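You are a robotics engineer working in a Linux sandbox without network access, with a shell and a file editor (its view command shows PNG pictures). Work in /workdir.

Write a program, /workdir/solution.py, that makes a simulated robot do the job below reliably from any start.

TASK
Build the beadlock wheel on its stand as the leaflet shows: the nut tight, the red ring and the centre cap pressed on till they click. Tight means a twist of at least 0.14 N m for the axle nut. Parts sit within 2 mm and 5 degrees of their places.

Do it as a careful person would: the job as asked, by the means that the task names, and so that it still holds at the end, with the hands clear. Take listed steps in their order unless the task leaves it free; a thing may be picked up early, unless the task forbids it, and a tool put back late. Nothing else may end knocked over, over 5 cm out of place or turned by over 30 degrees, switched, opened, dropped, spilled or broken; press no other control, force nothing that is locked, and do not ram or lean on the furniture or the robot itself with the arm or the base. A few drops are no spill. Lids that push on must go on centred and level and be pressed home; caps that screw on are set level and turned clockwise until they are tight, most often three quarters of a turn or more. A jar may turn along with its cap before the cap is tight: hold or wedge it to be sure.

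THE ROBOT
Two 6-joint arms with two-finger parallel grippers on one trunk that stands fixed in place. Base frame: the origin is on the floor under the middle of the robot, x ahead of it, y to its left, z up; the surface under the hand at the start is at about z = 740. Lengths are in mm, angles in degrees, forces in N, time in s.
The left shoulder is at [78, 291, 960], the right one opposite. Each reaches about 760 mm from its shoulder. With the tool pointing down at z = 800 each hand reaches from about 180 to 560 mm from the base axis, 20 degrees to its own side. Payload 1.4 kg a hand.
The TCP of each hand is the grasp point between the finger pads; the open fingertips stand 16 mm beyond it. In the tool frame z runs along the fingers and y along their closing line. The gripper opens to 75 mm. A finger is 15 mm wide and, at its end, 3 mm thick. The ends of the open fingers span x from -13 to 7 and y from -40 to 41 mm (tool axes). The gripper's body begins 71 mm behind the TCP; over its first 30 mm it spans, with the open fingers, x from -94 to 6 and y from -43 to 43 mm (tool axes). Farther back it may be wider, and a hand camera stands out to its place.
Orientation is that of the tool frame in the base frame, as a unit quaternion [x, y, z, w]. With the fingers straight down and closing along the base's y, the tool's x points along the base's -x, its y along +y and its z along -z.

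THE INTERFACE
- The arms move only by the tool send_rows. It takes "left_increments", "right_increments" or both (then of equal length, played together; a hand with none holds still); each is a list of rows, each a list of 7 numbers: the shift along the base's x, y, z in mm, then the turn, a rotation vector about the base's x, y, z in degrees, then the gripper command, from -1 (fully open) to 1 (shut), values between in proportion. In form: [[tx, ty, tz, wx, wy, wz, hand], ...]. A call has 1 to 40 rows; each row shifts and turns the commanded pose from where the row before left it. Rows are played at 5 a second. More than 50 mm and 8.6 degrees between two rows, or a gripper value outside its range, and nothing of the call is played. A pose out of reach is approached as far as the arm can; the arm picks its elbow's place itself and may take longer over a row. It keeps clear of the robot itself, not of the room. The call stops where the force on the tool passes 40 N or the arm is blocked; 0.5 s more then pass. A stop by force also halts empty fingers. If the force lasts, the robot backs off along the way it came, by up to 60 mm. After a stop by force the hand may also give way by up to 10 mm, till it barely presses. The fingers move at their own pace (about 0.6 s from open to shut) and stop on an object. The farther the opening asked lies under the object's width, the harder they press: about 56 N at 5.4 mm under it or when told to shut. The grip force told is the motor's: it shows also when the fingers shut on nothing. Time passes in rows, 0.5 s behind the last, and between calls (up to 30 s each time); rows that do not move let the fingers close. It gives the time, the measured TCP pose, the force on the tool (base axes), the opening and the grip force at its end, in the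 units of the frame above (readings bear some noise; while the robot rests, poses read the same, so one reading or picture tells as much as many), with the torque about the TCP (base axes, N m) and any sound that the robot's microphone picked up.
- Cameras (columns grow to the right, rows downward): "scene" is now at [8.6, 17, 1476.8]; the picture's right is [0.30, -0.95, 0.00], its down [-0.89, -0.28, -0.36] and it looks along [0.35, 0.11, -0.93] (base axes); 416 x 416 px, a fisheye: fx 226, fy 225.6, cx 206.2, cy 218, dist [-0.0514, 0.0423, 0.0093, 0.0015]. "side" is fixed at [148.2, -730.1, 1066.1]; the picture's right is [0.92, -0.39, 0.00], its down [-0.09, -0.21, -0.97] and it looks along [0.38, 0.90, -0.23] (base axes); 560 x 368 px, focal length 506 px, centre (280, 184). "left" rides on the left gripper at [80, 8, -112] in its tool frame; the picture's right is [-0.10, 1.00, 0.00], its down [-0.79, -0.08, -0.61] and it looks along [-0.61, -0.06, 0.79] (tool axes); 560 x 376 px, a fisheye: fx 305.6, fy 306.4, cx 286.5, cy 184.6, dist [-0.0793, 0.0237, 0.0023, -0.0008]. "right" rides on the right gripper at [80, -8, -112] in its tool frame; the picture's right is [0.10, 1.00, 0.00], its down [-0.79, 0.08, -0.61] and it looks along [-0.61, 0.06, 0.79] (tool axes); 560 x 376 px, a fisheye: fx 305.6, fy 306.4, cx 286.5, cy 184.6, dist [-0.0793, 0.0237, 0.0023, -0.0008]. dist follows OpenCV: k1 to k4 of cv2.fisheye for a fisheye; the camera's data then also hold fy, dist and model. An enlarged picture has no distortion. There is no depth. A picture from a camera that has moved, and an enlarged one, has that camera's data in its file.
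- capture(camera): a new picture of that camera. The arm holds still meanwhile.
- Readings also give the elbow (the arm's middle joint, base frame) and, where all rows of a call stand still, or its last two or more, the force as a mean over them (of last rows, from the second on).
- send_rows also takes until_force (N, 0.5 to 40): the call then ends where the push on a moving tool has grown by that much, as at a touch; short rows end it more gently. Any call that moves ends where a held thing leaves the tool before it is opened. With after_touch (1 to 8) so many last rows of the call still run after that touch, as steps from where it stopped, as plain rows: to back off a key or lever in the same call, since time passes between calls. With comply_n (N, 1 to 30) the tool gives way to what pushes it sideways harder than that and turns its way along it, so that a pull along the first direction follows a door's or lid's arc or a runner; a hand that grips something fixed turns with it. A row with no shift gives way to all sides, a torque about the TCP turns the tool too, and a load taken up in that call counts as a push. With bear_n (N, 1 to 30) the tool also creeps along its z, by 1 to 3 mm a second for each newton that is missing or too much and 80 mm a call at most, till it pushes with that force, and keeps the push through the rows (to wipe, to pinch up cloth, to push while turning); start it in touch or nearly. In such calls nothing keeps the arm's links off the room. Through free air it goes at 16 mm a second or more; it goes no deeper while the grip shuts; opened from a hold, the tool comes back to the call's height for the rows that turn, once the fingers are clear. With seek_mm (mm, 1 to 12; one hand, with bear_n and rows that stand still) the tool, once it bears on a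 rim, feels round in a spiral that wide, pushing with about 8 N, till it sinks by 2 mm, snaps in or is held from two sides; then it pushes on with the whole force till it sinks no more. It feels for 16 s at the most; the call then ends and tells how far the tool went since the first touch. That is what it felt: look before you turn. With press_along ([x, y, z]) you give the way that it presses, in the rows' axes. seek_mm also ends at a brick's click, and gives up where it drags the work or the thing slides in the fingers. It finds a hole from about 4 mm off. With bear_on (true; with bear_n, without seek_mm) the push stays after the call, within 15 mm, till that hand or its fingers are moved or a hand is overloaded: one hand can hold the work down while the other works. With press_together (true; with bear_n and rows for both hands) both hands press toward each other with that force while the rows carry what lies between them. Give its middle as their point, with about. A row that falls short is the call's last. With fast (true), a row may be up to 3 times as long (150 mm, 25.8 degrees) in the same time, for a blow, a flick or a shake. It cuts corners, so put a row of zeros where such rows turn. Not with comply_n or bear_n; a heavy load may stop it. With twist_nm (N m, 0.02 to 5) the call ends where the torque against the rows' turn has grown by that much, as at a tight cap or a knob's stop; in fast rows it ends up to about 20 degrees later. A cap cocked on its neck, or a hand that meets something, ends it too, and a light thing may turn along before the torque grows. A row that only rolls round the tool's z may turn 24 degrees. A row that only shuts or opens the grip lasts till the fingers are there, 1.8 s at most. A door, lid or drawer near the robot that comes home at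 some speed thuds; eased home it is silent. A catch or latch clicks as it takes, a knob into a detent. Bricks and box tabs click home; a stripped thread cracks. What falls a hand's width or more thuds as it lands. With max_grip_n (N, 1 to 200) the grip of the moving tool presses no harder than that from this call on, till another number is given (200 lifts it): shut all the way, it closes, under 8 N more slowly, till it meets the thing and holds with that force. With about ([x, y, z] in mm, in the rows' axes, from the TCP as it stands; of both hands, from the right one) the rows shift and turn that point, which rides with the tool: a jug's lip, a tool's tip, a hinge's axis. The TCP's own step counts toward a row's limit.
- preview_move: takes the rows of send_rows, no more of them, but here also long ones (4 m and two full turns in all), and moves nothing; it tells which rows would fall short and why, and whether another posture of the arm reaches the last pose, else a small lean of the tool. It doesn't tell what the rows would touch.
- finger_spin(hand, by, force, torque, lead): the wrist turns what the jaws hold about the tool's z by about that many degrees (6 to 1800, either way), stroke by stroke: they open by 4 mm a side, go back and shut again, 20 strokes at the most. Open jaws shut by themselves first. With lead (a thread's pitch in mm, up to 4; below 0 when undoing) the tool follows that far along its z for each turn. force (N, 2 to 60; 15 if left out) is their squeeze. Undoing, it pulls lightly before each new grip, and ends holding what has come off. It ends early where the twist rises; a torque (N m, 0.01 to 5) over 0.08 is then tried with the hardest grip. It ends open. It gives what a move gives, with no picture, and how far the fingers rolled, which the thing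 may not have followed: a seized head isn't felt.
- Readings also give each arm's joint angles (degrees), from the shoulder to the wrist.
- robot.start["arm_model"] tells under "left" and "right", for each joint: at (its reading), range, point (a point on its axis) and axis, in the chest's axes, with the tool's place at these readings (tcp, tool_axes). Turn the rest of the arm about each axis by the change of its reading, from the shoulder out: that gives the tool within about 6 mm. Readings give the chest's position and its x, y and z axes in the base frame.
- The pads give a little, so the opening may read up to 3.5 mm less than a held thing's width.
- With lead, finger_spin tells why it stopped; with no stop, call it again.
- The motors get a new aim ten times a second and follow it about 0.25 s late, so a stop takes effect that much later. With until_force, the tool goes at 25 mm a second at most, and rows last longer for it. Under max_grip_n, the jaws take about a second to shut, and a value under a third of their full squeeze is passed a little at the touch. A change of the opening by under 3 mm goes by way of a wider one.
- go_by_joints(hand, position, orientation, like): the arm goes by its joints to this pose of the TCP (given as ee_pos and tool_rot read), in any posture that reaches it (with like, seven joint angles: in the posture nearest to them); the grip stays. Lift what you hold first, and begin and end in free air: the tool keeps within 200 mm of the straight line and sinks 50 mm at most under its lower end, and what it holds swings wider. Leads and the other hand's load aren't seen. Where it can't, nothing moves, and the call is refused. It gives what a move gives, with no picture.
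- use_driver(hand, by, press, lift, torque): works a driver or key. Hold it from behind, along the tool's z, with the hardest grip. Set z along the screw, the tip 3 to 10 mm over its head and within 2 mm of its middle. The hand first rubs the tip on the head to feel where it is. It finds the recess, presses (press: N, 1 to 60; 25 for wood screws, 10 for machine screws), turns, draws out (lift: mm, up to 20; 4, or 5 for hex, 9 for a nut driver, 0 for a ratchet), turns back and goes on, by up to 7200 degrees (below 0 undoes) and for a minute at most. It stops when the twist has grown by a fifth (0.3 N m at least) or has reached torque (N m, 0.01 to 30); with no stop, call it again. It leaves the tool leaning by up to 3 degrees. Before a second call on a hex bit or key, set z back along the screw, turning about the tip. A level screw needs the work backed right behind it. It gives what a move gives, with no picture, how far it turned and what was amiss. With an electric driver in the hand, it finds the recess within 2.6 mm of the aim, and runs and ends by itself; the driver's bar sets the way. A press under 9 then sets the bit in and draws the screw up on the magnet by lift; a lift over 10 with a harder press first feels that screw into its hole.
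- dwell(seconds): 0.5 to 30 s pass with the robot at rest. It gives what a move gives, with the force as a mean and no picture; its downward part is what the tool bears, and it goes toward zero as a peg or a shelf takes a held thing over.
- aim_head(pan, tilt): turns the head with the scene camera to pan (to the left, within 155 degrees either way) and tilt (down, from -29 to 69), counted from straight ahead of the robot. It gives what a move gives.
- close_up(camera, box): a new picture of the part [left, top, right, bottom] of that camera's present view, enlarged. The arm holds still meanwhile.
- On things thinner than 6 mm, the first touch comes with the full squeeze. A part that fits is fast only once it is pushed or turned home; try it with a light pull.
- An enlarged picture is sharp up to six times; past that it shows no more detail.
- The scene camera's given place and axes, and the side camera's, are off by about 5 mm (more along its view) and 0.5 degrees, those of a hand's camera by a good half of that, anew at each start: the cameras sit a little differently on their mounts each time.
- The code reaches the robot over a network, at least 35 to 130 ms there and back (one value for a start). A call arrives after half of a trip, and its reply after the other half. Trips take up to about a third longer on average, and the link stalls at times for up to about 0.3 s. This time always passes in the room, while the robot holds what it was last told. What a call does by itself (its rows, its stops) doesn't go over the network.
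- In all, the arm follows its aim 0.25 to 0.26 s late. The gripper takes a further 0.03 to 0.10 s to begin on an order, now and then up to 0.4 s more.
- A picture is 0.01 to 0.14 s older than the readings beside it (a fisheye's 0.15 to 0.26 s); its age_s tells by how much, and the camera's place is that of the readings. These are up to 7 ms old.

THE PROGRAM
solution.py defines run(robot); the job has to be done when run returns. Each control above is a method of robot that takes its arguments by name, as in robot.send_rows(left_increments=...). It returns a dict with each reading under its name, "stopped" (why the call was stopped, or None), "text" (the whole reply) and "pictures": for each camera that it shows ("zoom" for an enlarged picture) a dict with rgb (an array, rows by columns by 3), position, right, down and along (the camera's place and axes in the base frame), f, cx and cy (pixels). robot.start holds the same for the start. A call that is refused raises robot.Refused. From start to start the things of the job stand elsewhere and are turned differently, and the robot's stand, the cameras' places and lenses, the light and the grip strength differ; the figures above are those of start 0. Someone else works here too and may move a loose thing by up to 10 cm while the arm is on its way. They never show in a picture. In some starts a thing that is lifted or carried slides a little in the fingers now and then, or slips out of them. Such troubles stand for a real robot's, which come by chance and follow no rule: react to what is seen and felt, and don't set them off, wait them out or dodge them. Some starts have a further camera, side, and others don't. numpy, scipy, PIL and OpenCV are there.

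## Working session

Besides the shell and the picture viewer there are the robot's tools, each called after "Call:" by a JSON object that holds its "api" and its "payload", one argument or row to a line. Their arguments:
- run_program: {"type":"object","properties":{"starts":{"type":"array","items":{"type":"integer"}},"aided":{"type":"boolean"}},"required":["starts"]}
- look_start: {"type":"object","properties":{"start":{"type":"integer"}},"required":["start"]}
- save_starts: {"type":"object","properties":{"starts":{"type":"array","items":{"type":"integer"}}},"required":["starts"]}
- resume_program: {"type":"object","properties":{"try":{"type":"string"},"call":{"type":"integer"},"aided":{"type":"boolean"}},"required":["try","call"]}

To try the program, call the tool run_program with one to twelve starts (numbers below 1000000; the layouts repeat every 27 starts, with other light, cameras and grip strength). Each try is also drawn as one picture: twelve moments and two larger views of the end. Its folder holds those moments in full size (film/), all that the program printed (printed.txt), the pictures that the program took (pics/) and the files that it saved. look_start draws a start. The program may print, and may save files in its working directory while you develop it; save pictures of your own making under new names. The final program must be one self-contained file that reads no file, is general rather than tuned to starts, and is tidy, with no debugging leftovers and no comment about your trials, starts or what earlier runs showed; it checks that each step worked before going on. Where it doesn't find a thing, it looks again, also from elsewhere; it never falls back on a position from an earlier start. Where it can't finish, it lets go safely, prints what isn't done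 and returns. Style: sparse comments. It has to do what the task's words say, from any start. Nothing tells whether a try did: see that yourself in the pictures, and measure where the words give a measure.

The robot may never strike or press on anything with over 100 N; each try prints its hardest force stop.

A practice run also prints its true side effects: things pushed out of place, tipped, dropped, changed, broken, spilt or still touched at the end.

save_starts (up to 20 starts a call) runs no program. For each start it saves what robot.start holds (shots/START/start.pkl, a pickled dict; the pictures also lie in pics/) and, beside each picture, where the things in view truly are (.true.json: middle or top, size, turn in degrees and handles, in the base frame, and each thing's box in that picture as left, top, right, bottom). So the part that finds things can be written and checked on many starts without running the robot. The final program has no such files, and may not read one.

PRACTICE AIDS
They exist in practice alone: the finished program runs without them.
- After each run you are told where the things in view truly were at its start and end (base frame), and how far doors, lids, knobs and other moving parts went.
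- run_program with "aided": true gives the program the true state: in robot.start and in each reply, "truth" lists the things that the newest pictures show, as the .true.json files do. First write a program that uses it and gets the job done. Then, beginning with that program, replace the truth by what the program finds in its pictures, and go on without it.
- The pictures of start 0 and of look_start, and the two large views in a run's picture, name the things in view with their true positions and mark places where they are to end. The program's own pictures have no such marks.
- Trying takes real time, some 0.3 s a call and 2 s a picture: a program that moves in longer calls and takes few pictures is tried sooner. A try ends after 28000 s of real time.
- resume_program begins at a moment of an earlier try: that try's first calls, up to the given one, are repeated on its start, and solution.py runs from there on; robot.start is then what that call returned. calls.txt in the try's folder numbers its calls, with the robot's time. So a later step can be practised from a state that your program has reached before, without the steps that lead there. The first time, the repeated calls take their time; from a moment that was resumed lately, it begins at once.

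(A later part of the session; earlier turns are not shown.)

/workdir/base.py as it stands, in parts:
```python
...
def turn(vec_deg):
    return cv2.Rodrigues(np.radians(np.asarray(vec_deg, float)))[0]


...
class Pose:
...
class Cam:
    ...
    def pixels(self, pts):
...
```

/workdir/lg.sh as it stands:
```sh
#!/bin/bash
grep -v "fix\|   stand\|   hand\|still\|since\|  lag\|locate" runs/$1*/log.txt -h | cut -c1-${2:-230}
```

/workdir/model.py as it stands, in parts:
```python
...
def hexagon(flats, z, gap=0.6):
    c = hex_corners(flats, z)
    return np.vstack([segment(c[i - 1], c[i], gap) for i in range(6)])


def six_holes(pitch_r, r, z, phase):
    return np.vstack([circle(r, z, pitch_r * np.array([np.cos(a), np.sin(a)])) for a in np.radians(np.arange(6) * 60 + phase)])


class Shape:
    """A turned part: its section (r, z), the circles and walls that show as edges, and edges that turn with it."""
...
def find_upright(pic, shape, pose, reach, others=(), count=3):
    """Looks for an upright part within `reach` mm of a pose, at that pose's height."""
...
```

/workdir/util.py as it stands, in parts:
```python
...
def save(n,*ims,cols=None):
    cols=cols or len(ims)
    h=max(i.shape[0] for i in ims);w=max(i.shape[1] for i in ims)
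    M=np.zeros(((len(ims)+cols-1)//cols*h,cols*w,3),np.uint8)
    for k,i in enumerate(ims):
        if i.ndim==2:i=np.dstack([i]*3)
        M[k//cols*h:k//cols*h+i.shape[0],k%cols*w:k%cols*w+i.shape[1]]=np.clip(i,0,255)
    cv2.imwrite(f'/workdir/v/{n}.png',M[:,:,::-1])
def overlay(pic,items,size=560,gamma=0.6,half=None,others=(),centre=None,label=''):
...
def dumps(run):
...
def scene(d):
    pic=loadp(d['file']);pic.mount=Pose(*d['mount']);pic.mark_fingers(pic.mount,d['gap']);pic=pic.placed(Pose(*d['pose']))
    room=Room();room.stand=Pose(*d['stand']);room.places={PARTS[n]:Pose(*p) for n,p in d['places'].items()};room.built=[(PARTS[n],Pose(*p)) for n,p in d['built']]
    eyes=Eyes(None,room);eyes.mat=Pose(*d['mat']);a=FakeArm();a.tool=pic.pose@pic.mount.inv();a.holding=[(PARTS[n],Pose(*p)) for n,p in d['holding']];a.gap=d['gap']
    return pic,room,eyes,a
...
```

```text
truly, at the end (base frame, mm): hexagon hub middle [481.0, 35.0, 784.0], turned -7.0 degrees; back rim half middle [481.0, 35.0, 765.0], turned -131.0 degrees; brass weight ring middle [481.0, 36.0, 782.0], turned -175.0 degrees; crawler tyre middle [481.0, 35.0, 781.0], turned 144.0 degrees; front rim half middle [481.0, 35.0, 796.0], turned 112.0 degrees; axle nut middle [481.0, 35.0, 810.0], turned 108.0 degrees; beadlock ring middle [481.0, 35.0, 808.0], turned -33.0 degrees; centre cap middle [481.0, 35.0, 819.0], turned -41.0 degrees; brown mailer left lid wing middle [163.0, -420.0, 741.0], turned to 0.0 degrees (shut 90.0, open 0.0); brown mailer left inner wall middle [108.0, -248.0, 741.0], turned to -0.0 degrees (shut 90.0, open 0.0); printed bumper middle [202.0, -180.0, 749.0], turned -51.0 degrees; brown mailer lid middle [93.0, -489.0, 741.0], turned to -0.0 degrees (shut 90.0, open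 0.0); brown mailer back wall middle [37.0, -433.0, 741.0], turned to -0.0 degrees (shut 90.0, open 0.0); brown mailer tuck flap middle [146.0, -542.0, 741.0], turned to -0.0 degrees (shut 90.0, open 0.0); brown mailer middle [-20.0, -376.0, 741.0], turned -135.0 degrees; mailer leaflet middle [275.0, -671.0, 873.0], turned -135.0 degrees
truly, parts that move: brown mailer left inner wall turns from 90 (shut) to 0 (open) degrees: -0 at the start, -0 to -0 on the way, -0 at the end; brown mailer left lid wing turns from 90 (shut) to 0 (open) degrees: 0 at the start, 0 to 0 on the way, 0 at the end; door lever turns from 0 (shut) to 40 (open) degrees: -0 at the start, -0 to -0 on the way, -0 at the end; door turns from 0 (shut) to 100 (open) degrees: 0 at the start, 0 to 0 on the way, 0 at the end; brown mailer lid turns from 90 (shut) to 0 (open) degrees: -0 at the start, -0 to -0 on the way, -0 at the end; brown mailer tuck flap turns from 90 (shut) to 0 (open) degrees: -0 at the start, -0 to -0 on the way, -0 at the end; brown mailer front wall turns from 90 (shut) to 0 (open) degrees: 0 at the start, 0 to 0 on the way, 0 at the end; brown mailer back wall turns from 90 (shut) to 0 (open) degrees: -0 at the start, -0 to -0 on the way, -0 at the end
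The wheel is built.

start 226: the program ran to its end; ended at 692 s after 490 calls; force stops 0; side effects: none; picture: runs/047_start226/film.png
truly, at the start (base frame, mm): hexagon hub middle [325.0, 96.0, 758.0], turned -35.0 degrees; back rim half middle [330.0, 304.0, 748.0], turned -2.0 degrees; brass weight ring middle [406.0, 156.0, 753.0], turned -72.0 degrees; crawler tyre middle [465.0, 294.0, 762.0], turned 65.0 degrees; front rim half middle [424.0, -166.0, 753.0], turned -13.0 degrees; axle nut middle [606.0, 267.0, 748.0], turned -78.0 degrees; beadlock ring middle [504.0, -27.0, 743.0], turned -105.0 degrees; centre cap middle [619.0, 1.0, 745.0], turned 2.0 degrees; wheel stand middle [515.0, 115.0, 776.0], turned -90.0 degrees; printed bumper middle [470.0, -235.0, 749.0], turned -6.0 degrees; brown mailer left inner wall middle [452.0, -349.0, 741.0], turned to -0.0 degrees (shut 90.0, open 0.0); brown mailer left wall top middle [452.0, -380.0, 741.0], turned to -0.0 degrees (shut 90.0, open 0.0); brown mailer left front ear middle [373.0, -423.0, 741.0], turned to -0.0 degrees (shut 90.0, open 0.0)
truly, at the end (base frame, mm): hexagon hub middle [515.0, 115.0, 784.0], turned 153.0 degrees; back rim half middle [515.0, 115.0, 765.0], turned 149.0 degrees; brass weight ring middle [514.0, 115.0, 782.0], turned 39.0 degrees; crawler tyre middle [515.0, 115.0, 781.0], turned 143.0 degrees; front rim half middle [515.0, 115.0, 796.0], turned 152.0 degrees; axle nut middle [515.0, 115.0, 810.0], turned -162.0 degrees; beadlock ring middle [515.0, 115.0, 808.0], turned -90.0 degrees; centre cap middle [515.0, 115.0, 819.0], turned 44.0 degrees; door lever middle [189.0, 522.0, 1021.0], turned to -0.0 degrees (shut 0.0, open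 40.0); brown mailer left front ear middle [373.0, -423.0, 741.0], turned to -0.0 degrees (shut 90.0, open 0.0); brown mailer left inner wall middle [452.0, -349.0, 741.0], turned to -0.0 degrees (shut 90.0, open 0.0); brown mailer left wall top middle [452.0, -380.0, 741.0], turned to -0.0 degrees (shut 90.0, open 0.0); brown mailer left outer wall middle [452.0, -413.0, 741.0], turned to -0.0 degrees (shut 90.0, open 0.0); brown mailer front wall middle [372.0, -530.0, 741.0], turned to 0.0 degrees (shut 90.0, open 0.0); printed bumper middle [470.0, -235.0, 749.0], turned -6.0 degrees; door middle [-100.0, 522.0, 999.0], turned to 0.0 degrees (shut 0.0, open 100.0)
truly, parts that move: brown mailer left inner wall turns from 90 (shut) to 0 (open) degrees: -0 at the start, -0 to -0 on the way, -0 at the end; brown mailer left wall top turns from 90 (shut) to 0 (open) degrees: -0 at the start, -0 to -0 on the way, -0 at the end; brown mailer left front ear turns from 90 (shut) to 0 (open) degrees: -0 at the start, -0 to -0 on the way, -0 at the end; door turns from 0 (shut) to 100 (open) degrees: 0 at the start, 0 to 0 on the way, 0 at the end; brown mailer left outer wall turns from 90 (shut) to 0 (open) degrees: -0 at the start, -0 to -0 on the way, -0 at the end; brown mailer front wall turns from 90 (shut) to 0 (open) degrees: 0 at the start, 0 to 0 on the way, 0 at the end; door lever turns from 0 (shut) to 40 (open) degrees: -0 at the start, -0 to -0 on the way, -0 at the end; brown mailer left back ear turns from 90 (shut) to 0 (open) degrees: 0 at the start, 0 to 0 on the way, 0 at the end
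The wheel is built.

start 227: the program ran to its end; ended at 768 s after 524 calls; force stops 0; side effects: none; picture: runs/047_start227/film.png
truly, at the start (base frame, mm): hexagon hub middle [261.0, -179.0, 758.0], turned -118.0 degrees; back rim half middle [584.0, -115.0, 748.0], turned -93.0 degrees; brass weight ring middle [554.0, 170.0, 753.0], turned 24.0 degrees; crawler tyre middle [683.0, 8.0, 762.0], turned -125.0 degrees; front rim half middle [326.0, 20.0, 753.0], turned 3.0 degrees; axle nut middle [479.0, 119.0, 748.0], turned -32.0 degrees; beadlock ring middle [416.0, -200.0, 743.0], turned -113.0 degrees; centre cap middle [599.0, 71.0, 745.0], turned -143.0 degrees; printed bumper middle [202.0, -251.0, 749.0], turned -51.0 degrees; door middle [334.0, 687.0, 999.0], turned to 0.0 degrees (shut 0.0, open 100.0); door lever middle [538.0, 483.0, 1021.0], turned to -0.0 degrees (shut 0.0, open 40.0); wheel stand middle [481.0, -35.0, 776.0], turned -135.0 degrees; wheel leaflet middle [637.0, -303.0, 873.0], turned -136.0 degrees; brown mailer left inner wall middle [108.0, -319.0, 741.0], turned to -0.0 degrees (shut 90.0, open 0.0); brown mailer left lid wing middle [163.0, -490.0, 741.0], turned to 0.0 degrees (shut 90.0, open 0.0)
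truly, at the end (base frame, mm): hexagon hub middle [481.0, -36.0, 784.0], turned -55.0 degrees; back rim half middle [481.0, -36.0, 765.0], turned -59.0 degrees; brass weight ring middle [481.0, -36.0, 782.0], turned -19.0 degrees; crawler tyre middle [481.0, -36.0, 781.0], turned -90.0 degrees; front rim half middle [481.0, -36.0, 796.0], turned 4.0 degrees; axle nut middle [481.0, -35.0, 810.0], turned -110.0 degrees; beadlock ring middle [481.0, -36.0, 808.0], turned -96.0 degrees; centre cap middle [481.0, -35.0, 819.0], turned -158.0 degrees; printed bumper middle [202.0, -251.0, 749.0], turned -51.0 degrees; brown mailer left lid wing middle [163.0, -490.0, 741.0], turned to 0.0 degrees (shut 90.0, open 0.0); door lever middle [538.0, 483.0, 1021.0], turned to -0.0 degrees (shut 0.0, open 40.0); brown mailer back wall middle [37.0, -504.0, 741.0], turned to -0.0 degrees (shut 90.0, open 0.0); door middle [334.0, 687.0, 999.0], turned to 0.0 degrees (shut 0.0, open 100.0); brown mailer middle [-20.0, -447.0, 741.0], turned -135.0 degrees; brown mailer lid middle [93.0, -560.0, 741.0], turned to -0.0 degrees (shut 90.0, open 0.0); brown mailer tuck flap middle [146.0, -613.0, 741.0], turned to -0.0 degrees (shut 90.0, open 0.0)
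truly, parts that move: door turns from 0 (shut) to 100 (open) degrees: 0 at the start, 0 to 0 on the way, 0 at the end; door lever turns from 0 (shut) to 40 (open) degrees: -0 at the start, -0 to -0 on the way, -0 at the end; brown mailer left inner wall turns from 90 (shut) to 0 (open) degrees: -0 at the start, -0 to -0 on the way, -0 at the end; brown mailer left lid wing turns from 90 (shut) to 0 (open) degrees: 0 at the start, 0 to 0 on the way, 0 at the end; brown mailer back wall turns from 90 (shut) to 0 (open) degrees: -0 at the start, -0 to -0 on the way, -0 at the end; brown mailer lid turns from 90 (shut) to 0 (open) degrees: -0 at the start, -0 to -0 on the way, -0 at the end; brown mailer left wall top turns from 90 (shut) to 0 (open) degrees: -0 at the start, -0 to -0 on the way, -0 at the end; brown mailer left outer wall turns from 90 (shut) to 0 (open) degrees: -0 at the start, -0 to -0 on the way, -0 at the end
The wheel is built.

start 228: the program ran to its end; ended at 690 s after 507 calls; force stops 0; side effects: none; picture: runs/047_start228/film.png
truly, at the start (base frame, mm): hexagon hub middle [503.0, 151.0, 758.0], turned 29.0 degrees; back rim half middle [600.0, 161.0, 748.0], turned -175.0 degrees; brass weight ring middle [441.0, 109.0, 753.0], turned 72.0 degrees; crawler tyre middle [683.0, 67.0, 762.0], turned 155.0 degrees; front rim half middle [361.0, 18.0, 753.0], turned -27.0 degrees; axle nut middle [337.0, -192.0, 748.0], turned -151.0 degrees; beadlock ring middle [328.0, -95.0, 743.0], turned -91.0 degrees; centre cap middle [519.0, -125.0, 745.0], turned -18.0 degrees; printed bumper middle [237.0, -216.0, 749.0], turned -51.0 degrees; wheel stand middle [516.0, 0.0, 776.0], turned -135.0 degrees; brown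 mailer left inner wall middle [144.0, -283.0, 741.0], turned to -0.0 degrees (shut 90.0, open 0.0); brown mailer left wall top middle [122.0, -306.0, 741.0], turned to -0.0 degrees (shut 90.0, open 0.0); brown mailer left outer wall middle [99.0, -328.0, 741.0], turned to -0.0 degrees (shut 90.0, open 0.0); wheel leaflet middle [672.0, -223.0, 873.0], turned -139.0 degrees; brown mailer left back ear middle [147.0, -392.0, 741.0], turned to 0.0 degrees (shut 90.0, open 0.0); door lever middle [573.0, 519.0, 1021.0], turned to -0.0 degrees (shut 0.0, open 40.0)
truly, at the end (base frame, mm): hexagon hub middle [516.0, 0.0, 784.0], turned -23.0 degrees; back rim half middle [516.0, 0.0, 765.0], turned 92.0 degrees; brass weight ring middle [516.0, -1.0, 782.0], turned 12.0 degrees; crawler tyre middle [516.0, 0.0, 781.0], turned 71.0 degrees; front rim half middle [516.0, 0.0, 796.0], turned -85.0 degrees; axle nut middle [516.0, 0.0, 810.0], turned 174.0 degrees; beadlock ring middle [516.0, 0.0, 808.0], turned -68.0 degrees; centre cap middle [516.0, 0.0, 819.0], turned -6.0 degrees; brown mailer left inner wall middle [144.0, -283.0, 741.0], turned to -0.0 degrees (shut 90.0, open 0.0); printed bumper middle [237.0, -216.0, 749.0], turned -51.0 degrees; brown mailer left lid wing middle [198.0, -455.0, 741.0], turned to 0.0 degrees (shut 90.0, open 0.0); brown mailer back wall middle [73.0, -469.0, 741.0], turned to -0.0 degrees (shut 90.0, open 0.0); brown mailer lid middle [128.0, -524.0, 741.0], turned to -0.0 degrees (shut 90.0, open 0.0); brown mailer middle [16.0, -412.0, 741.0], turned -135.0 degrees; brown mailer tuck flap middle [181.0, -577.0, 741.0], turned to -0.0 degrees (shut 90.0, open 0.0); brown mailer front wall middle [-41.0, -355.0, 741.0], turned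 to 0.0 degrees (shut 90.0, open 0.0)
truly, parts that move: brown mailer left inner wall turns from 90 (shut) to 0 (open) degrees: -0 at the start, -0 to -0 on the way, -0 at the end; brown mailer left wall top turns from 90 (shut) to 0 (open) degrees: -0 at the start, -0 to -0 on the way, -0 at the end; brown mailer left outer wall turns from 90 (shut) to 0 (open) degrees: -0 at the start, -0 to -0 on the way, -0 at the end; brown mailer left back ear turns from 90 (shut) to 0 (open) degrees: 0 at the start, 0 to 0 on the way, 0 at the end; door lever turns from 0 (shut) to 40 (open) degrees: -0 at the start, -0 to -0 on the way, -0 at the end; brown mailer left lid wing turns from 90 (shut) to 0 (open) degrees: 0 at the start, 0 to 0 on the way, 0 at the end; brown mailer back wall turns from 90 (shut) to 0 (open) degrees: -0 at the start, -0 to -0 on the way, -0 at the end; brown mailer lid turns from 90 (shut) to 0 (open) degrees: -0 at the start, -0 to -0 on the way, -0 at the end
The wheel is built.

start 229: the program ran to its end; ended at 1088 s after 1222 calls; force stops 0; side effects: none; picture: runs/047_start229/film.png
truly, at the start (base frame, mm): hexagon hub middle [209.0, -135.0, 758.0], turned 57.0 degrees; back rim half middle [477.0, 163.0, 748.0], turned 47.0 degrees; brass weight ring middle [528.0, -81.0, 753.0], turned 79.0 degrees; crawler tyre middle [615.0, 14.0, 762.0], turned -163.0 degrees; front rim half middle [392.0, -193.0, 753.0], turned 35.0 degrees; axle nut middle [415.0, 125.0, 748.0], turned -81.0 degrees; beadlock ring middle [280.0, 8.0, 743.0], turned 49.0 degrees; centre cap middle [313.0, 112.0, 745.0], turned -76.0 degrees; door lever middle [467.0, 483.0, 1021.0], turned to -0.0 degrees (shut 0.0, open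 40.0); printed bumper middle [131.0, -251.0, 749.0], turned -51.0 degrees; door middle [263.0, 687.0, 999.0], turned to 0.0 degrees (shut 0.0, open 100.0); wheel leaflet middle [560.0, -321.0, 873.0], turned -131.0 degrees; wheel stand middle [410.0, -35.0, 776.0], turned -135.0 degrees; brown mailer left lid wing middle [92.0, -490.0, 741.0], turned to 0.0 degrees (shut 90.0, open 0.0)
truly, at the end (base frame, mm): hexagon hub middle [410.0, -36.0, 784.0], turned -144.0 degrees; back rim half middle [410.0, -36.0, 765.0], turned 36.0 degrees; brass weight ring middle [528.0, -81.0, 753.0], turned 79.0 degrees; crawler tyre middle [677.0, -39.0, 762.0], turned -161.0 degrees; front rim half middle [392.0, -193.0, 753.0], turned 35.0 degrees; axle nut middle [415.0, 125.0, 748.0], turned -81.0 degrees; beadlock ring middle [280.0, 8.0, 743.0], turned 49.0 degrees; centre cap middle [313.0, 112.0, 745.0], turned -76.0 degrees; printed bumper middle [131.0, -251.0, 749.0], turned -51.0 degrees; door lever middle [467.0, 483.0, 1021.0], turned to -0.0 degrees (shut 0.0, open 40.0); brown mailer left lid wing middle [92.0, -490.0, 741.0], turned to 0.0 degrees (shut 90.0, open 0.0); door middle [263.0, 687.0, 999.0], turned to 0.0 degrees (shut 0.0, open 100.0); wheel leaflet middle [560.0, -321.0, 873.0], turned -131.0 degrees; brown mailer lid middle [22.0, -560.0, 741.0], turned to -0.0 degrees (shut 90.0, open 0.0); brown mailer back wall middle [-33.0, -504.0, 741.0], turned to -0.0 degrees (shut 90.0, open 0.0); brown mailer tuck flap middle [75.0, -613.0, 741.0], turned to -0.0 degrees (shut 90.0, open 0.0)
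truly, parts that move: door lever turns from 0 (shut) to 40 (open) degrees: -0 at the start, -0 to -0 on the way, -0 at the end; door turns from 0 (shut) to 100 (open) degrees: 0 at the start, 0 to 0 on the way, 0 at the end; brown mailer left lid wing turns from 90 (shut) to 0 (open) degrees: 0 at the start, 0 to 0 on the way, 0 at the end; brown mailer lid turns from 90 (shut) to 0 (open) degrees: -0 at the start, -0 to -0 on the way, -0 at the end; brown mailer back wall turns from 90 (shut) to 0 (open) degrees: -0 at the start, -0 to -0 on the way, -0 at the end; brown mailer tuck flap turns from 90 (shut) to 0 (open) degrees: -0 at the start, -0 to -0 on the way, -0 at the end; brown mailer front wall turns from 90 (shut) to 0 (open) degrees: 0 at the start, 0 to 0 on the way, 0 at the end
Not done: tyre, brass ring, front rim half, nut, red ring, cap (the tyre is nowhere to be seen).

start 230: the program ran to its end; ended at 684 s after 458 calls; force stops 0; side effects: none; picture: runs/047_start230/film.png
truly, at the start (base frame, mm): hexagon hub middle [494.0, 89.0, 758.0], turned 180.0 degrees; back rim half middle [332.0, -6.0, 748.0], turned -158.0 degrees; brass weight ring middle [423.0, 112.0, 753.0], turned 161.0 degrees; crawler tyre middle [626.0, 52.0, 762.0], turned -157.0 degrees; front rim half middle [432.0, -185.0, 753.0], turned -141.0 degrees; axle nut middle [391.0, 29.0, 748.0], turned -155.0 degrees; beadlock ring middle [310.0, -195.0, 743.0], turned 89.0 degrees; centre cap middle [479.0, 186.0, 745.0], turned 36.0 degrees; door middle [334.0, 687.0, 999.0], turned to 0.0 degrees (shut 0.0, open 100.0); printed bumper middle [202.0, -251.0, 749.0], turned -51.0 degrees; door lever middle [538.0, 483.0, 1021.0], turned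 to -0.0 degrees (shut 0.0, open 40.0); wheel stand middle [481.0, -35.0, 776.0], turned -135.0 degrees; wheel leaflet middle [677.0, -228.0, 873.0], turned -144.0 degrees; brown mailer left inner wall middle [108.0, -319.0, 741.0], turned to -0.0 degrees (shut 90.0, open 0.0); brown mailer left lid wing middle [163.0, -490.0, 741.0], turned to 0.0 degrees (shut 90.0, open 0.0)
truly, at the end (base frame, mm): hexagon hub middle [481.0, -36.0, 784.0], turned -28.0 degrees; back rim half middle [481.0, -36.0, 765.0], turned 28.0 degrees; brass weight ring middle [481.0, -36.0, 782.0], turned -27.0 degrees; crawler tyre middle [481.0, -36.0, 781.0], turned -4.0 degrees; front rim half middle [481.0, -36.0, 796.0], turned 91.0 degrees; axle nut middle [481.0, -35.0, 810.0], turned 137.0 degrees; beadlock ring middle [481.0, -36.0, 808.0], turned 38.0 degrees; centre cap middle [481.0, -35.0, 819.0], turned 13.0 degrees; printed bumper middle [202.0, -251.0, 749.0], turned -51.0 degrees; brown mailer left lid wing middle [163.0, -490.0, 741.0], turned to 0.0 degrees (shut 90.0, open 0.0); door lever middle [538.0, 483.0, 1021.0], turned to -0.0 degrees (shut 0.0, open 40.0); brown mailer back wall middle [37.0, -504.0, 741.0], turned to -0.0 degrees (shut 90.0, open 0.0); brown mailer lid middle [93.0, -560.0, 741.0], turned to -0.0 degrees (shut 90.0, open 0.0); brown mailer middle [-20.0, -447.0, 741.0], turned -135.0 degrees; door middle [334.0, 687.0, 999.0], turned to 0.0 degrees (shut 0.0, open 100.0); brown mailer tuck flap middle [146.0, -613.0, 741.0], turned to -0.0 degrees (shut 90.0, open 0.0)
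truly, parts that move: door turns from 0 (shut) to 100 (open) degrees: 0 at the start, 0 to 0 on the way, 0 at the end; door lever turns from 0 (shut) to 40 (open) degrees: -0 at the start, -0 to -0 on the way, -0 at the end; brown mailer left inner wall turns from 90 (shut) to 0 (open) degrees: -0 at the start, -0 to -0 on the way, -0 at the end; brown mailer left lid wing turns from 90 (shut) to 0 (open) degrees: 0 at the start, 0 to 0 on the way, 0 at the end; brown mailer back wall turns from 90 (shut) to 0 (open) degrees: -0 at the start, -0 to -0 on the way, -0 at the end; brown mailer lid turns from 90 (shut) to 0 (open) degrees: -0 at the start, -0 to -0 on the way, -0 at the end; brown mailer tuck flap turns from 90 (shut) to 0 (open) degrees: -0 at the start, -0 to -0 on the way, -0 at the end
The wheel is built.
```

```bash
cd /workdir && ./lg.sh 047_start220 150 | sed -n '/===== front/,$p' | head -24; echo; ./lg.sh 047_start229 150 | sed -n '/===== tyre/,$p' | head -30; grep -c MISHAP runs/047_start*/log.txt
```

```text
===== front rim half 0.0 ('sim 228 real 459 cpu 39', {'aim_head': (2, 2), 'capture': (2, 3), 'close_up': (86, 170), 'send_rows': (95, 210)})
plan 5.06 right [24.25 20.  ]
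plan 4.33 right [24.32 20.  ]
above [ 0.49 -1.02  1.47 -0.25 -0.24 -0.44] 1.86
down [ 1.21  0.69  0.13  0.22 -0.15  0.01] [-0.1 -0.6  4.7]
gap 42.6 43.4 [ 0.63  1.14 -0.63  0.29  0.    0.08] [ 2.2 -0.2  0.7]
   grip [ 0.46  0.4   0.    0.14 -0.22 -0.17] 0.66
STOPPED stopped in row 5 (right hand): the held thing left the tool; the commanded pose is now the measured one
MISHAP Slipped('a part slipped out of the right hand')
RECOVER [ 393.   -150.47  782.06] 0.1
look round [ 393.   -150.47  740.  ] [ 438.71 -218.76  740.  ] 0.43
look round [369.62 -94.5  740.  ] [405.97 -78.28 740.  ] 0.07
look round [ 461.   -186.97  740.  ] [ 438.81 -218.8   740.  ] 0.42
plan 3.88 right [12.08 20.  ]
look round [ 438.86 -218.66  740.  ] [ 442.26 -219.83  740.  ] 0.38
look round [ 461.   -186.97  740.  ] [ 442.28 -219.74  740.  ] 0.37
look round [ 368.54 -278.35  740.  ] [ 442.42 -219.4   740.  ] 0.4
look round [369.62 -94.5  740.  ] [ 434.52 -112.03  740.  ] 0.12
WEAK FIX 0.41
look round [ 277.16 -185.89  740.  ] [ 197.   -241.86  740.  ] 0.05
look round [185.78 -93.42 740.  ] [256.72 -91.87 740.  ] 0.06
look round [553.47 -95.59 740.  ] [566.05  21.46 740.  ] 0.15
look round [462.09  -3.12 740.  ] [524.01  53.74 740.  ] 0.17
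look round [278.24  -2.04 740.  ] [395.84 -62.19 740.  ] 0.09

===== tyre 0.0 ('sim 164 real 314 cpu 25', {'aim_head': (2, 1), 'capture': (2, 3), 'close_up': (59, 107), 'send_rows': (70, 151)})
plan 5.06 left [ 47.48 -40.  ]
plan 5.04 left [ 47.57 -40.  ]
above [ 1.41 -2.43  0.12  0.16 -0.25  0.05] 2.81
look round [614.27  12.27 740.  ] [608.65  -9.31 740.  ] 0.37
look round [567.01  -8.64 740.  ] [609.53   7.48 740.  ] 0.36
look round [658.75  83.46 740.  ] [609.48   7.3  740.  ] 0.37
look round [ 475.27 -100.75  740.  ] [ 391.16 -128.82  740.  ] 0.19
look round [474.91  83.1  740.  ] [457.41 141.7  740.  ] 0.11
look round [566.65 175.2  740.  ] [599.12  59.85 740.  ] 0.09
look round [383.16  -9.01 740.  ] [ 385.56 -136.97  740.  ] 0.24
look round [474.54 266.95 740.  ] [521.07 137.21 740.  ] 0.07
look round [382.8  174.84 740.  ] [384.41  39.26 740.  ] 0.1
look round [291.06  82.74 740.  ] [383.2   38.29 740.  ] 0.12
look round [ 383.53 -192.85  740.  ] [ 336.63 -296.24  740.  ] 0.14
look round [ 291.78 -284.96  740.  ] [ 163.52 -234.24  740.  ] 0.19
look round [ 199.68 -193.22  740.  ] [ 163.57 -232.39  740.  ] 0.14
look round [ 291.42 -101.11  740.  ] [274.03 -42.89 740.  ] 0.11
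look round [ 107.57 -101.47  740.  ] [185.08   3.52 740.  ] 0.08
look round [199.32  -9.37 740.  ] [149.47 -25.8  740.  ] 0.06
look round [614.27  12.27 740.  ] [607.78  -9.2  740.  ] 0.36
look round [567.01  -8.64 740.  ] [608.68   7.15 740.  ] 0.38
look round [658.75  83.46 740.  ] [608.54   7.31 740.  ] 0.39
look round [566.65 175.2  740.  ] [596.81  58.13 740.  ] 0.09
look round [ 475.27 -100.75  740.  ] [ 390.36 -129.1   740.  ] 0.2
look round [567.01  -8.64 740.  ] [602.23   6.95 740.  ] 0.38
look round [ 383.53 -192.85  740.  ] [ 390.02 -130.05  740.  ] 0.19
look round [658.75  83.46 740.  ] [615.82  16.17 740.  ] 0.38
look round [474.91  83.1  740.  ] [458.34 141.36 740.  ] 0.11
look round [383.16  -9.01 740.  ] [ 385.73 -137.03  740.  ] 0.24
runs/047_start219/log.txt:0
runs/047_start220/log.txt:7
runs/047_start221/log.txt:0
runs/047_start222/log.txt:0
runs/047_start223/log.txt:0
runs/047_start224/log.txt:0
runs/047_start225/log.txt:1
runs/047_start226/log.txt:0
runs/047_start227/log.txt:1
runs/047_start228/log.txt:1
runs/047_start229/log.txt:7
runs/047_start230/log.txt:0
```

```bash
cd /workdir && sed -n '/===== tyre/,$p' runs/047_start229/log.txt | head -24 | cut -c1-150; ls runs/047_start229/*.png | sed -n 38,60p | xargs -n1 basename | tr '\n' ' '; ls runs/047_start220/ | sort -n | grep png | sed -n 62,76p | tr '\n' ' '; for s in 225 227 228; do grep -B3 -A3 MISHAP runs/047_start$s/log.txt | cut -c1-150; done
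```

```text
===== tyre 0.0 ('sim 164 real 314 cpu 25', {'aim_head': (2, 1), 'capture': (2, 3), 'close_up': (59, 107), 'send_rows': (70, 151)})
plan 5.06 left [ 47.48 -40.  ]
   fix [-1.4  -2.99  0.37  0.22 -0.47  0.17] 4 [0.62 0.5  0.43]
   locate [614.05  12.42 740.  ] 0.0 0.59 True
plan 5.04 left [ 47.57 -40.  ]
    lag [ 0.08  0.29 -0.49 -0.04  0.31  0.14] [ 1  1 -1 -1  1  1]
   fix [ 1.    1.14 -0.06 -0.07  0.    0.17] 5 [0.44 0.38 0.33]
   locate [614.27  12.27 740.  ] 0.0 0.53 True
above [ 1.41 -2.43  0.12  0.16 -0.25  0.05] 2.81
    lag [ 0.04  0.11  0.14 -0.4  -0.06  0.16] [ 1  1 -1 -1  1  1]
   fix [ 0.04  0.78  0.2   0.01 -0.03 -0.09] 1 [0.48 0.38 0.34]
   locate [618.5  21.2 740. ] 0.0 0.11 False
   fix [ 1.1   0.69 -0.06 -0.16 -0.01  0.12] 2 [0.73 0.51 0.77]
look round [614.27  12.27 740.  ] [608.65  -9.31 740.  ] 0.37
   locate [611.53 -15.69 740.  ] -0.0 0.19 True
look round [567.01  -8.64 740.  ] [609.53   7.48 740.  ] 0.36
   locate [607.64   2.9  740.  ] 0.0 0.23 True
look round [658.75  83.46 740.  ] [609.48   7.3  740.  ] 0.37
   locate [609.03   7.68 740.  ] 0.0 0.23 True
look round [ 475.27 -100.75  740.  ] [ 391.16 -128.82  740.  ] 0.19
   fix [ 0.52 -0.75 -0.67 -0.09  0.12  0.16] 2 [0.53 0.4  0.33]
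look round [474.91  83.1  740.  ] [457.41 141.7  740.  ] 0.11
look round [566.65 175.2  740.  ] [599.12  59.85 740.  ] 0.09
look round [383.16  -9.01 740.  ] [ 385.56 -136.97  740.  ] 0.24
126_locate.png 12_held.png 13_stand.png 14_held.png 15_stand.png 16_held.png 17_stand.png 18_stand.png 19_placed.png 20_locate.png 21_locate.png 22_grip.png 23_held.png 24_held.png 25_stand.png 26_held.png 27_stand.png 28_held.png 29_stand.png 30_held.png 31_stand.png 32_held.png 33_stand.png 61_stand.png 62_held.png 63_stand.png 64_held.png 65_stand.png 66_held.png 67_stand.png 68_held.png 69_stand.png 70_stand.png 71_placed.png 72_locate.png 73_locate.png 74_grip.png 75_locate.png    fix [-0.07  0.27 -0.26  0.1   0.05  0.05] 1 [0.17 0.21 0.24]
   grip [ 0.52 -0.38  0.   -0.08 -0.15 -0.07] 0.78
STOPPED stopped in row 5 (right hand): the held thing left the tool; the commanded pose is now the measured one
MISHAP Slipped('a part slipped out of the right hand')
RECOVER [ 499.82 -120.3   780.43] 0.0
   fix [-1.78  2.   -0.58  0.15 -0.29  0.09] 5 [0.86 0.45 0.67]
   fix [-0.16  0.19 -0.05 -0.06  0.02  0.02] 2 [0.27 0.17 0.25]
twist [ 0.   -0.06  0.04] 18.7 0.86  -0.01
twist [-0.15  0.09  0.1 ] 18.7 0.61  -0.0
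twist [-0.06  0.06  0.08] 18.7 0.71  -0.0
MISHAP Trouble('the nut would not tighten')
RECOVER [474.28 -46.37 740.5 ] 29.4
   fix [-0.41  2.3   0.01 -0.09  0.04  0.33] 9 [0.43 0.42 0.27]
   fix [-0.28  0.05 -0.19 -0.01 -0.07  0.01] 0 [0.16 0.19 0.16]
   still [-0.22  0.48 -0.03 -0.   -0.    0.01] 0.44 [-0.24  0.72 -0.1  -0.   -0.01  0.23] 0.47
   stand [-0.22  0.48 -0.03 -0.   -0.    0.01] 0.44 True
  nut [ 0.29  0.08 64.44] 0.24
MISHAP Trouble('the nut is not seen on the axle')
RECOVER [516.92  10.21 740.21] 29.9
   fix [-1.04 -1.34 -0.67  0.08  0.03  0.14] 3 [0.29 0.31 0.28]
   fix [-0.09 -0.18 -0.02  0.03  0.03  0.01] 0 [0.17 0.21 0.21]
```

```bash
cd /workdir && cat > t_v.py <<'E'
from util import *
ims=[]
D=dumps('047_start229');i0=[i for i,d in enumerate(D) if len(d['built'])==2 and 'TYRE' not in d['places']][0]
for d in D[i0-3:i0+5]:
    pic,room,eyes,a=scene(d);print(d['file']);im=cv2.resize((255*(pic.rgb/255.)**.6).astype(np.uint8),(390,390));ims.append(im)
D=dumps('047_start220');i0=[i for i,d in enumerate(D) if len(d['built'])==4 and 'FRONT' not in d['places']][0]
for d in D[i0:i0+4]:
    pic,room,eyes,a=scene(d);print(d['file']);im=cv2.resize((255*(pic.rgb/255.)**.6).astype(np.uint8),(390,390));ims.append(im)
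save('a',*ims,cols=4)
E
python3 t_v.py; ./lg.sh 047_start227 150 | sed -n '/===== nut/,/===== red/p' | grep -v "^twist\|^stroke" ; ./lg.sh 047_start227 150 | grep "^twist" | awk '{printf "%s ", $NF}'; ./lg.sh 047_start228 150 | sed -n '/===== nut/,/===== red/p' | grep -v "^twist\|^stroke" | tail -22
```

```text
/workdir/runs/047_start229/pics/144_zoom
/workdir/runs/047_start229/pics/147_zoom
/workdir/runs/047_start229/pics/150_zoom
/workdir/runs/047_start229/pics/156_zoom
/workdir/runs/047_start229/pics/157_zoom
/workdir/runs/047_start229/pics/162_zoom
/workdir/runs/047_start229/pics/163_zoom
/workdir/runs/047_start229/pics/166_zoom
/workdir/runs/047_start220/pics/212_zoom
/workdir/runs/047_start220/pics/213_zoom
/workdir/runs/047_start220/pics/219_zoom
/workdir/runs/047_start220/pics/220_zoom
===== nut 0.0 ('sim 328 real 693 cpu 57', {'aim_head': (2, 2), 'capture': (2, 3), 'close_up': (113, 249), 'send_rows': (138, 329)})
plan 6.39 left [-24.92  30.  ]
plan 5.7 left [-24.93  30.  ]
above [-2.33 -0.35 -1.66  0.23  0.47 -0.07] 2.84
above [-0.51 -0.73 -1.49  0.28  0.33  0.04] 1.68
down [-0.95 -0.68 -0.69 -0.1   0.22 -0.2 ] [ 0.3 -0.6  2.9]
gap 18.5 20 [-1.82 -1.07 -1.44 -0.03  0.33 -0.19] [-2.2  1.6  0.2]
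   grip [ 0.79 -0.52 -0.    0.19 -0.1   0.  ] 0.53
 rehearse [1.56 1.   1.55] 0.17
 rehearse [-0.24  0.61  0.85] 0.68
 try [-0.13 -0.29 67.09] 0.42 [-0.3  1.2  4.3] 
on stack [[60.15 67.42 67.5  67.57 74.47 76.85 79.46]
 [ 0.23  0.57  0.57  0.56  0.15  0.08  0.12]]
placed [ 0.48  0.05 67.42] -0.21 0.75 0.57
sweep right 10 200.0
STOPPED right hand out of reach, approached as far as the arm can
STOPPED right hand out of reach, approached as far as the arm can
  nut [-0.01 -0.12 61.93] 0.56
MISHAP Trouble('the nut would not tighten')
RECOVER [474.28 -46.37 740.5 ] 29.4
on stack [[61.3 ]
 [ 0.59]]
placed [-0.27  0.24 61.3 ] -0.19 0.45 0.59
sweep right 10 200.0
===== red ring 0.0 ('sim 676 real 1654 cpu 71', {'aim_head': (2, 2), 'capture': (2, 3), 'close_up': (137, 302), 'send_rows': (312, 1219), 'go_by_joint
0.02 -0.01 0.02 0.04 0.02 0.01 0.0 -0.02 -0.0 -0.01 0.01 0.02 -0.02 -0.01 0.01 0.04 0.04 0.02 0.04 0.02 -0.0 0.02 0.0 -0.0 -0.01 0.01 0.01 0.02 0.02 0.02 0.03 0.03 0.01 0.0 0.02 -0.0 -0.01 0.01 0.03 0.03 0.01 -0.01 -0.0 -0.03 -0.02 -0.01 -0.0 -0.01 0.03 0.02 0.02 0.01 0.03 0.03 0.01 0.01 0.02 -0.01 -0.0 -0.0 -0.02 -0.02 -0.0 -0.02 0.03 0.02 0.04 0.03 0.06 0.07 0.06 0.04 0.1 0.12 0.17 0.19 0.29 above [-0.43  1.85  1.02  0.07 -0.15 -0.19] 2.18
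down [-0.16  1.49 -1.19  0.27 -0.06 -0.18] [ 1.3 -0.3  1.1]
gap 18.4 20 [-0.69  1.49 -2.06  0.33  0.01 -0.15] [0.4 1.5 0.1]
   grip [-0.01 -1.46  0.01 -0.84  1.71  0.  ] 0.58
 rehearse [ 1.9  -1.84  0.35] 0.5
 rehearse [ 0.27 -0.61 -1.68] 0.49
 try [ 0.02  0.26 68.39] 0.03 [-0.2  0.7  2.2] 
on stack [[62.61 66.83]
 [ 0.34  0.66]]
placed [ 0.17  0.19 66.83] -0.04 0.49 0.66
sweep left 30 120.0
  nut [ 1.08 -0.31 66.24] 0.48
  nut [ 0.29  0.08 64.44] 0.24
MISHAP Trouble('the nut is not seen on the axle')
RECOVER [516.92  10.21 740.21] 29.9
on stack [[63.54 63.63 63.75 71.44 74.19 77.91 79.06]
 [ 0.57  0.57  0.57  0.12  0.12  0.13  0.13]]
placed [-0.05  0.29 63.54] -0.05 0.58 0.57
sweep left 30 120.0
  nut [ 0.1   0.23 62.24] 0.48
  nut [ 0.44 -0.13 62.16] 0.52
===== red ring 0.0 ('sim 594 real 1535 cpu 73', {'aim_head': (2, 2), 'capture': (2, 2), 'close_up': (155, 341), 'send_rows': (273, 1060)})
```

View /workdir/v/a.png

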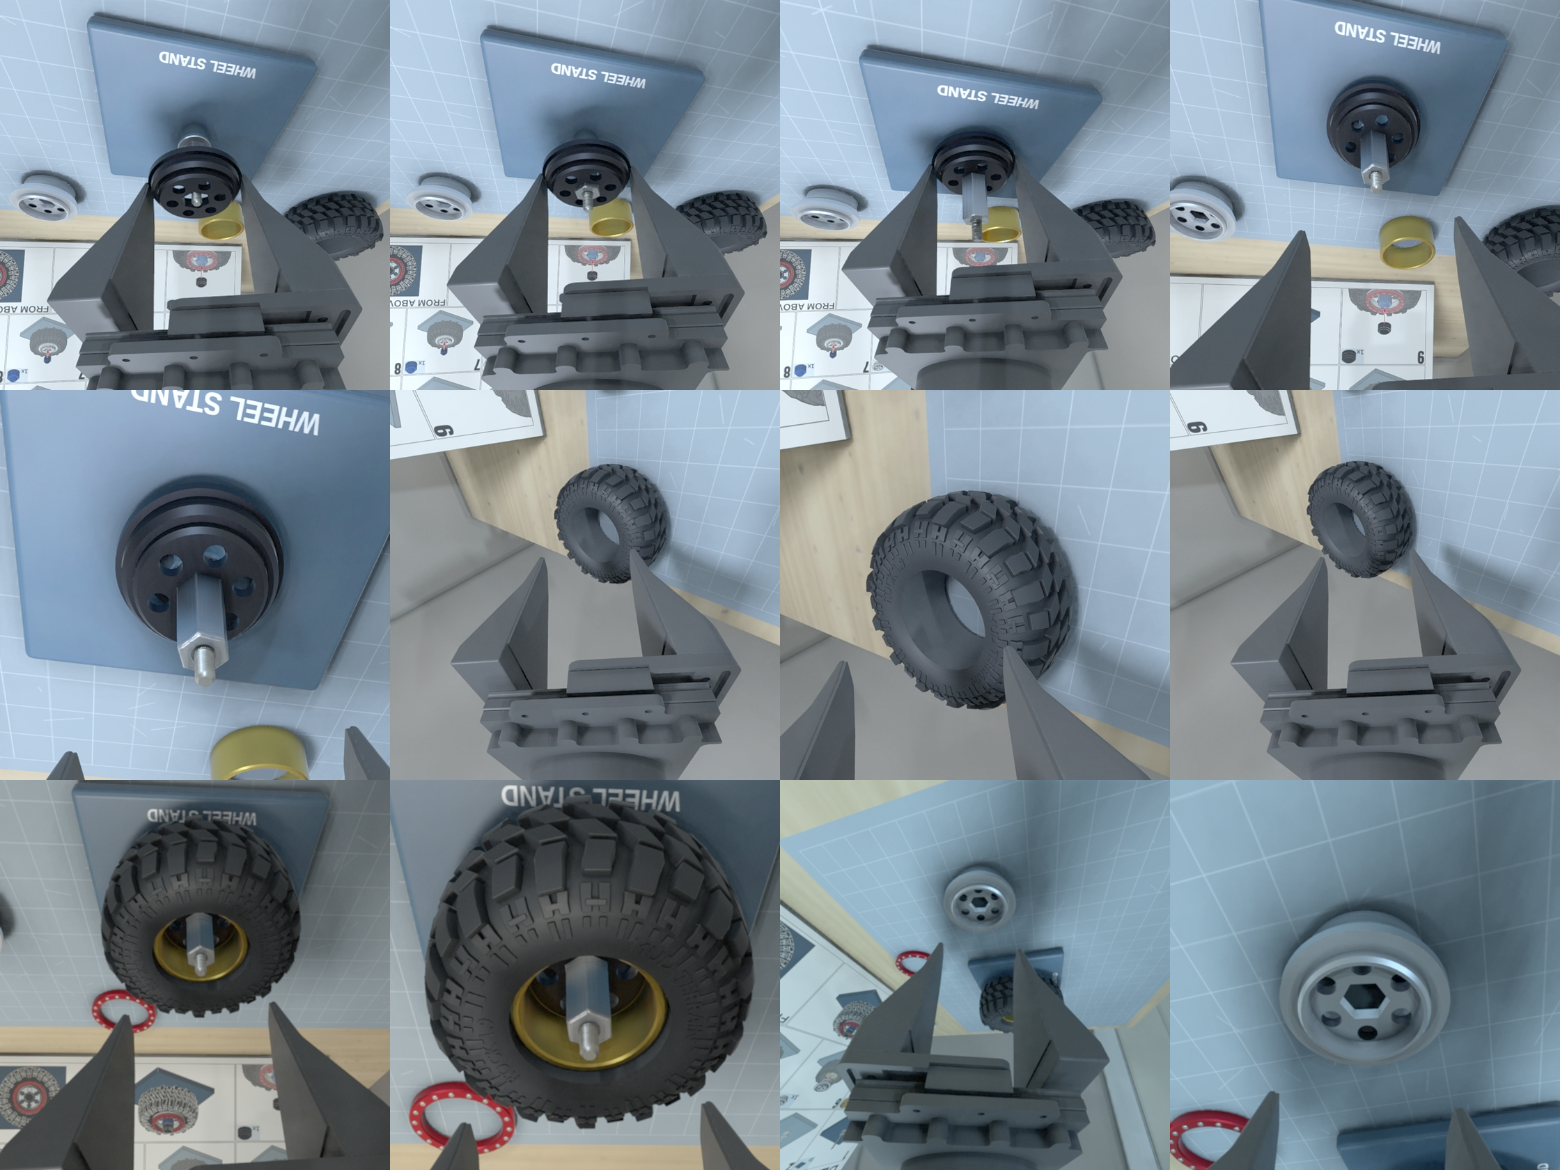

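```bash
cd /workdir && sed -i "s/'TYRE'/'tyre'/; s/'FRONT'/'front rim half'/; s/i0-3:i0+5/i0-3:i0+5/; s/D\[i0:i0+4\]/[D[i0+k] for k in (1,2,5,8)]/" t_v.py && python3 t_v.py
```

```text
/workdir/runs/047_start229/pics/167_zoom
/workdir/runs/047_start229/pics/170_zoom
/workdir/runs/047_start229/pics/171_zoom
/workdir/runs/047_start229/pics/175_zoom
/workdir/runs/047_start229/pics/176_zoom
/workdir/runs/047_start229/pics/177_zoom
/workdir/runs/047_start229/pics/178_zoom
/workdir/runs/047_start229/pics/179_zoom
/workdir/runs/047_start220/pics/238_zoom
/workdir/runs/047_start220/pics/239_zoom
/workdir/runs/047_start220/pics/242_zoom
/workdir/runs/047_start220/pics/248_zoom
```

View /workdir/v/a.png

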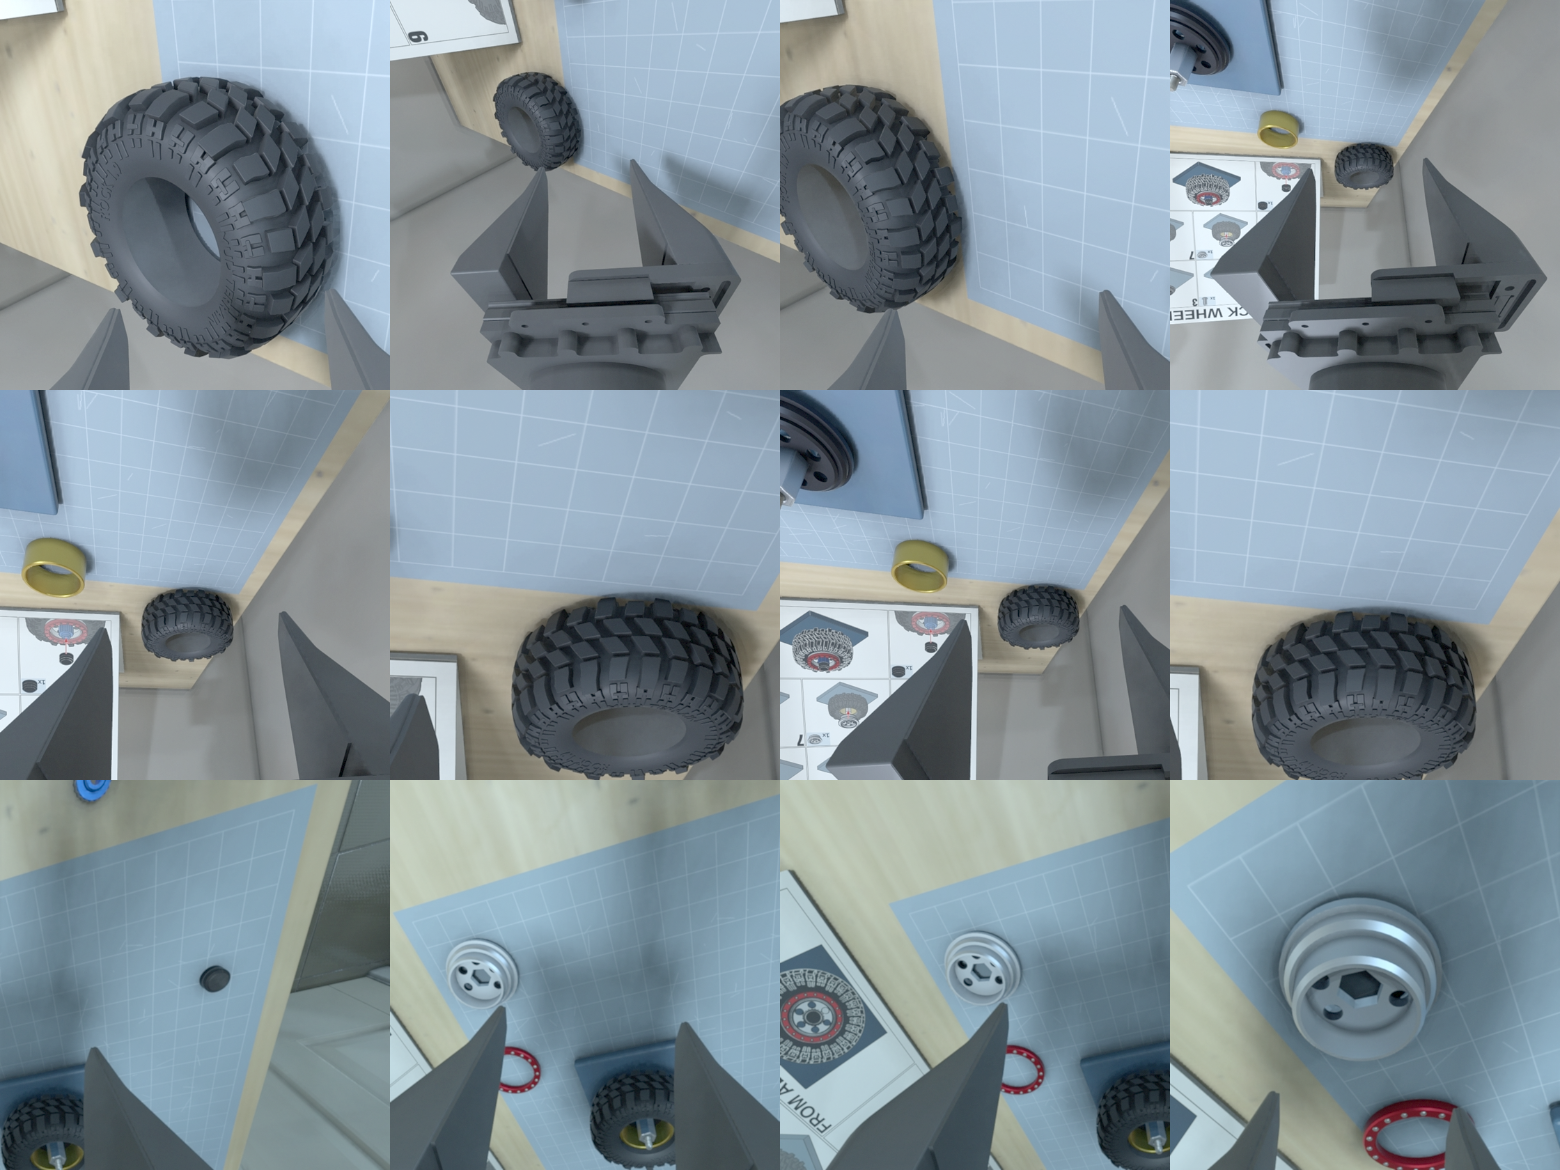

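```bash
cd /workdir && mkdir -p bk47 && cp base.py grid.py model.py parts.py sight.py arm.py plan.py bench.py job.py bk47/ && cat > t_v.py <<'E'
from util import *
D=dumps('047_start220');i0=[i for i,d in enumerate(D) if len(d['built'])==4 and 'front rim half' not in d['places']][0]
F2=Shape([(7.5, 13), (19.4,13),(19.4,0),(20.4, 0), (21.9, 1.5), (21.9, 12), (25.6, 14), (25.6, 17), (28, 17), (28, 21), (21.7, 21), (21.7, 23.9),
               (20.6, 25), (19.4, 25), (18.3, 18), (7.5, 18)],
              [(21.9, 1.5), (25.6, 14), (28, 17.3), (27.8, 20.4), (21.7, 23.9), (19.4, 25), (18.3, 18),(19.4,0),(19.4,13)], [((21.9, 1.5), (21.9, 11))],
              np.vstack([hexagon(14.4, 18), six_holes(14, 3.5, 18, 30),hexagon(14.4, 13), six_holes(14, 3.5, 13, 30)]), sixfold=True)
ims=[]
for d in D[i0:i0+60]:
    pic,room,eyes,a=scene(d)
    P=Pose([436,-219,765],turn([180,0,0]));uv=pic.pixels(P.p);px=pic.f[0]/np.linalg.norm(P.p-pic.p)
    if px>4 and np.abs(uv-280).max()<150:
        P,s=find_upright(pic,F2,P,15);print(d['file'],P.p,s,px)
        ims.append(overlay(pic,[(F2,P)],size=520,gamma=.9))
        if len(ims)==3:break
save('a',*ims,cols=3)
E
python3 t_v.py
```

```text
/workdir/runs/047_start220/pics/240_zoom [ 442.23 -219.2   765.  ] 0.5089859264895029 5.293329841898955
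/workdir/runs/047_start220/pics/244_zoom [ 442.2  -219.27  765.  ] 0.5073031609768932 5.292545947471696
/workdir/runs/047_start220/pics/248_zoom [ 442.01 -219.5   765.  ] 0.5077448928434501 4.322210254909994
```

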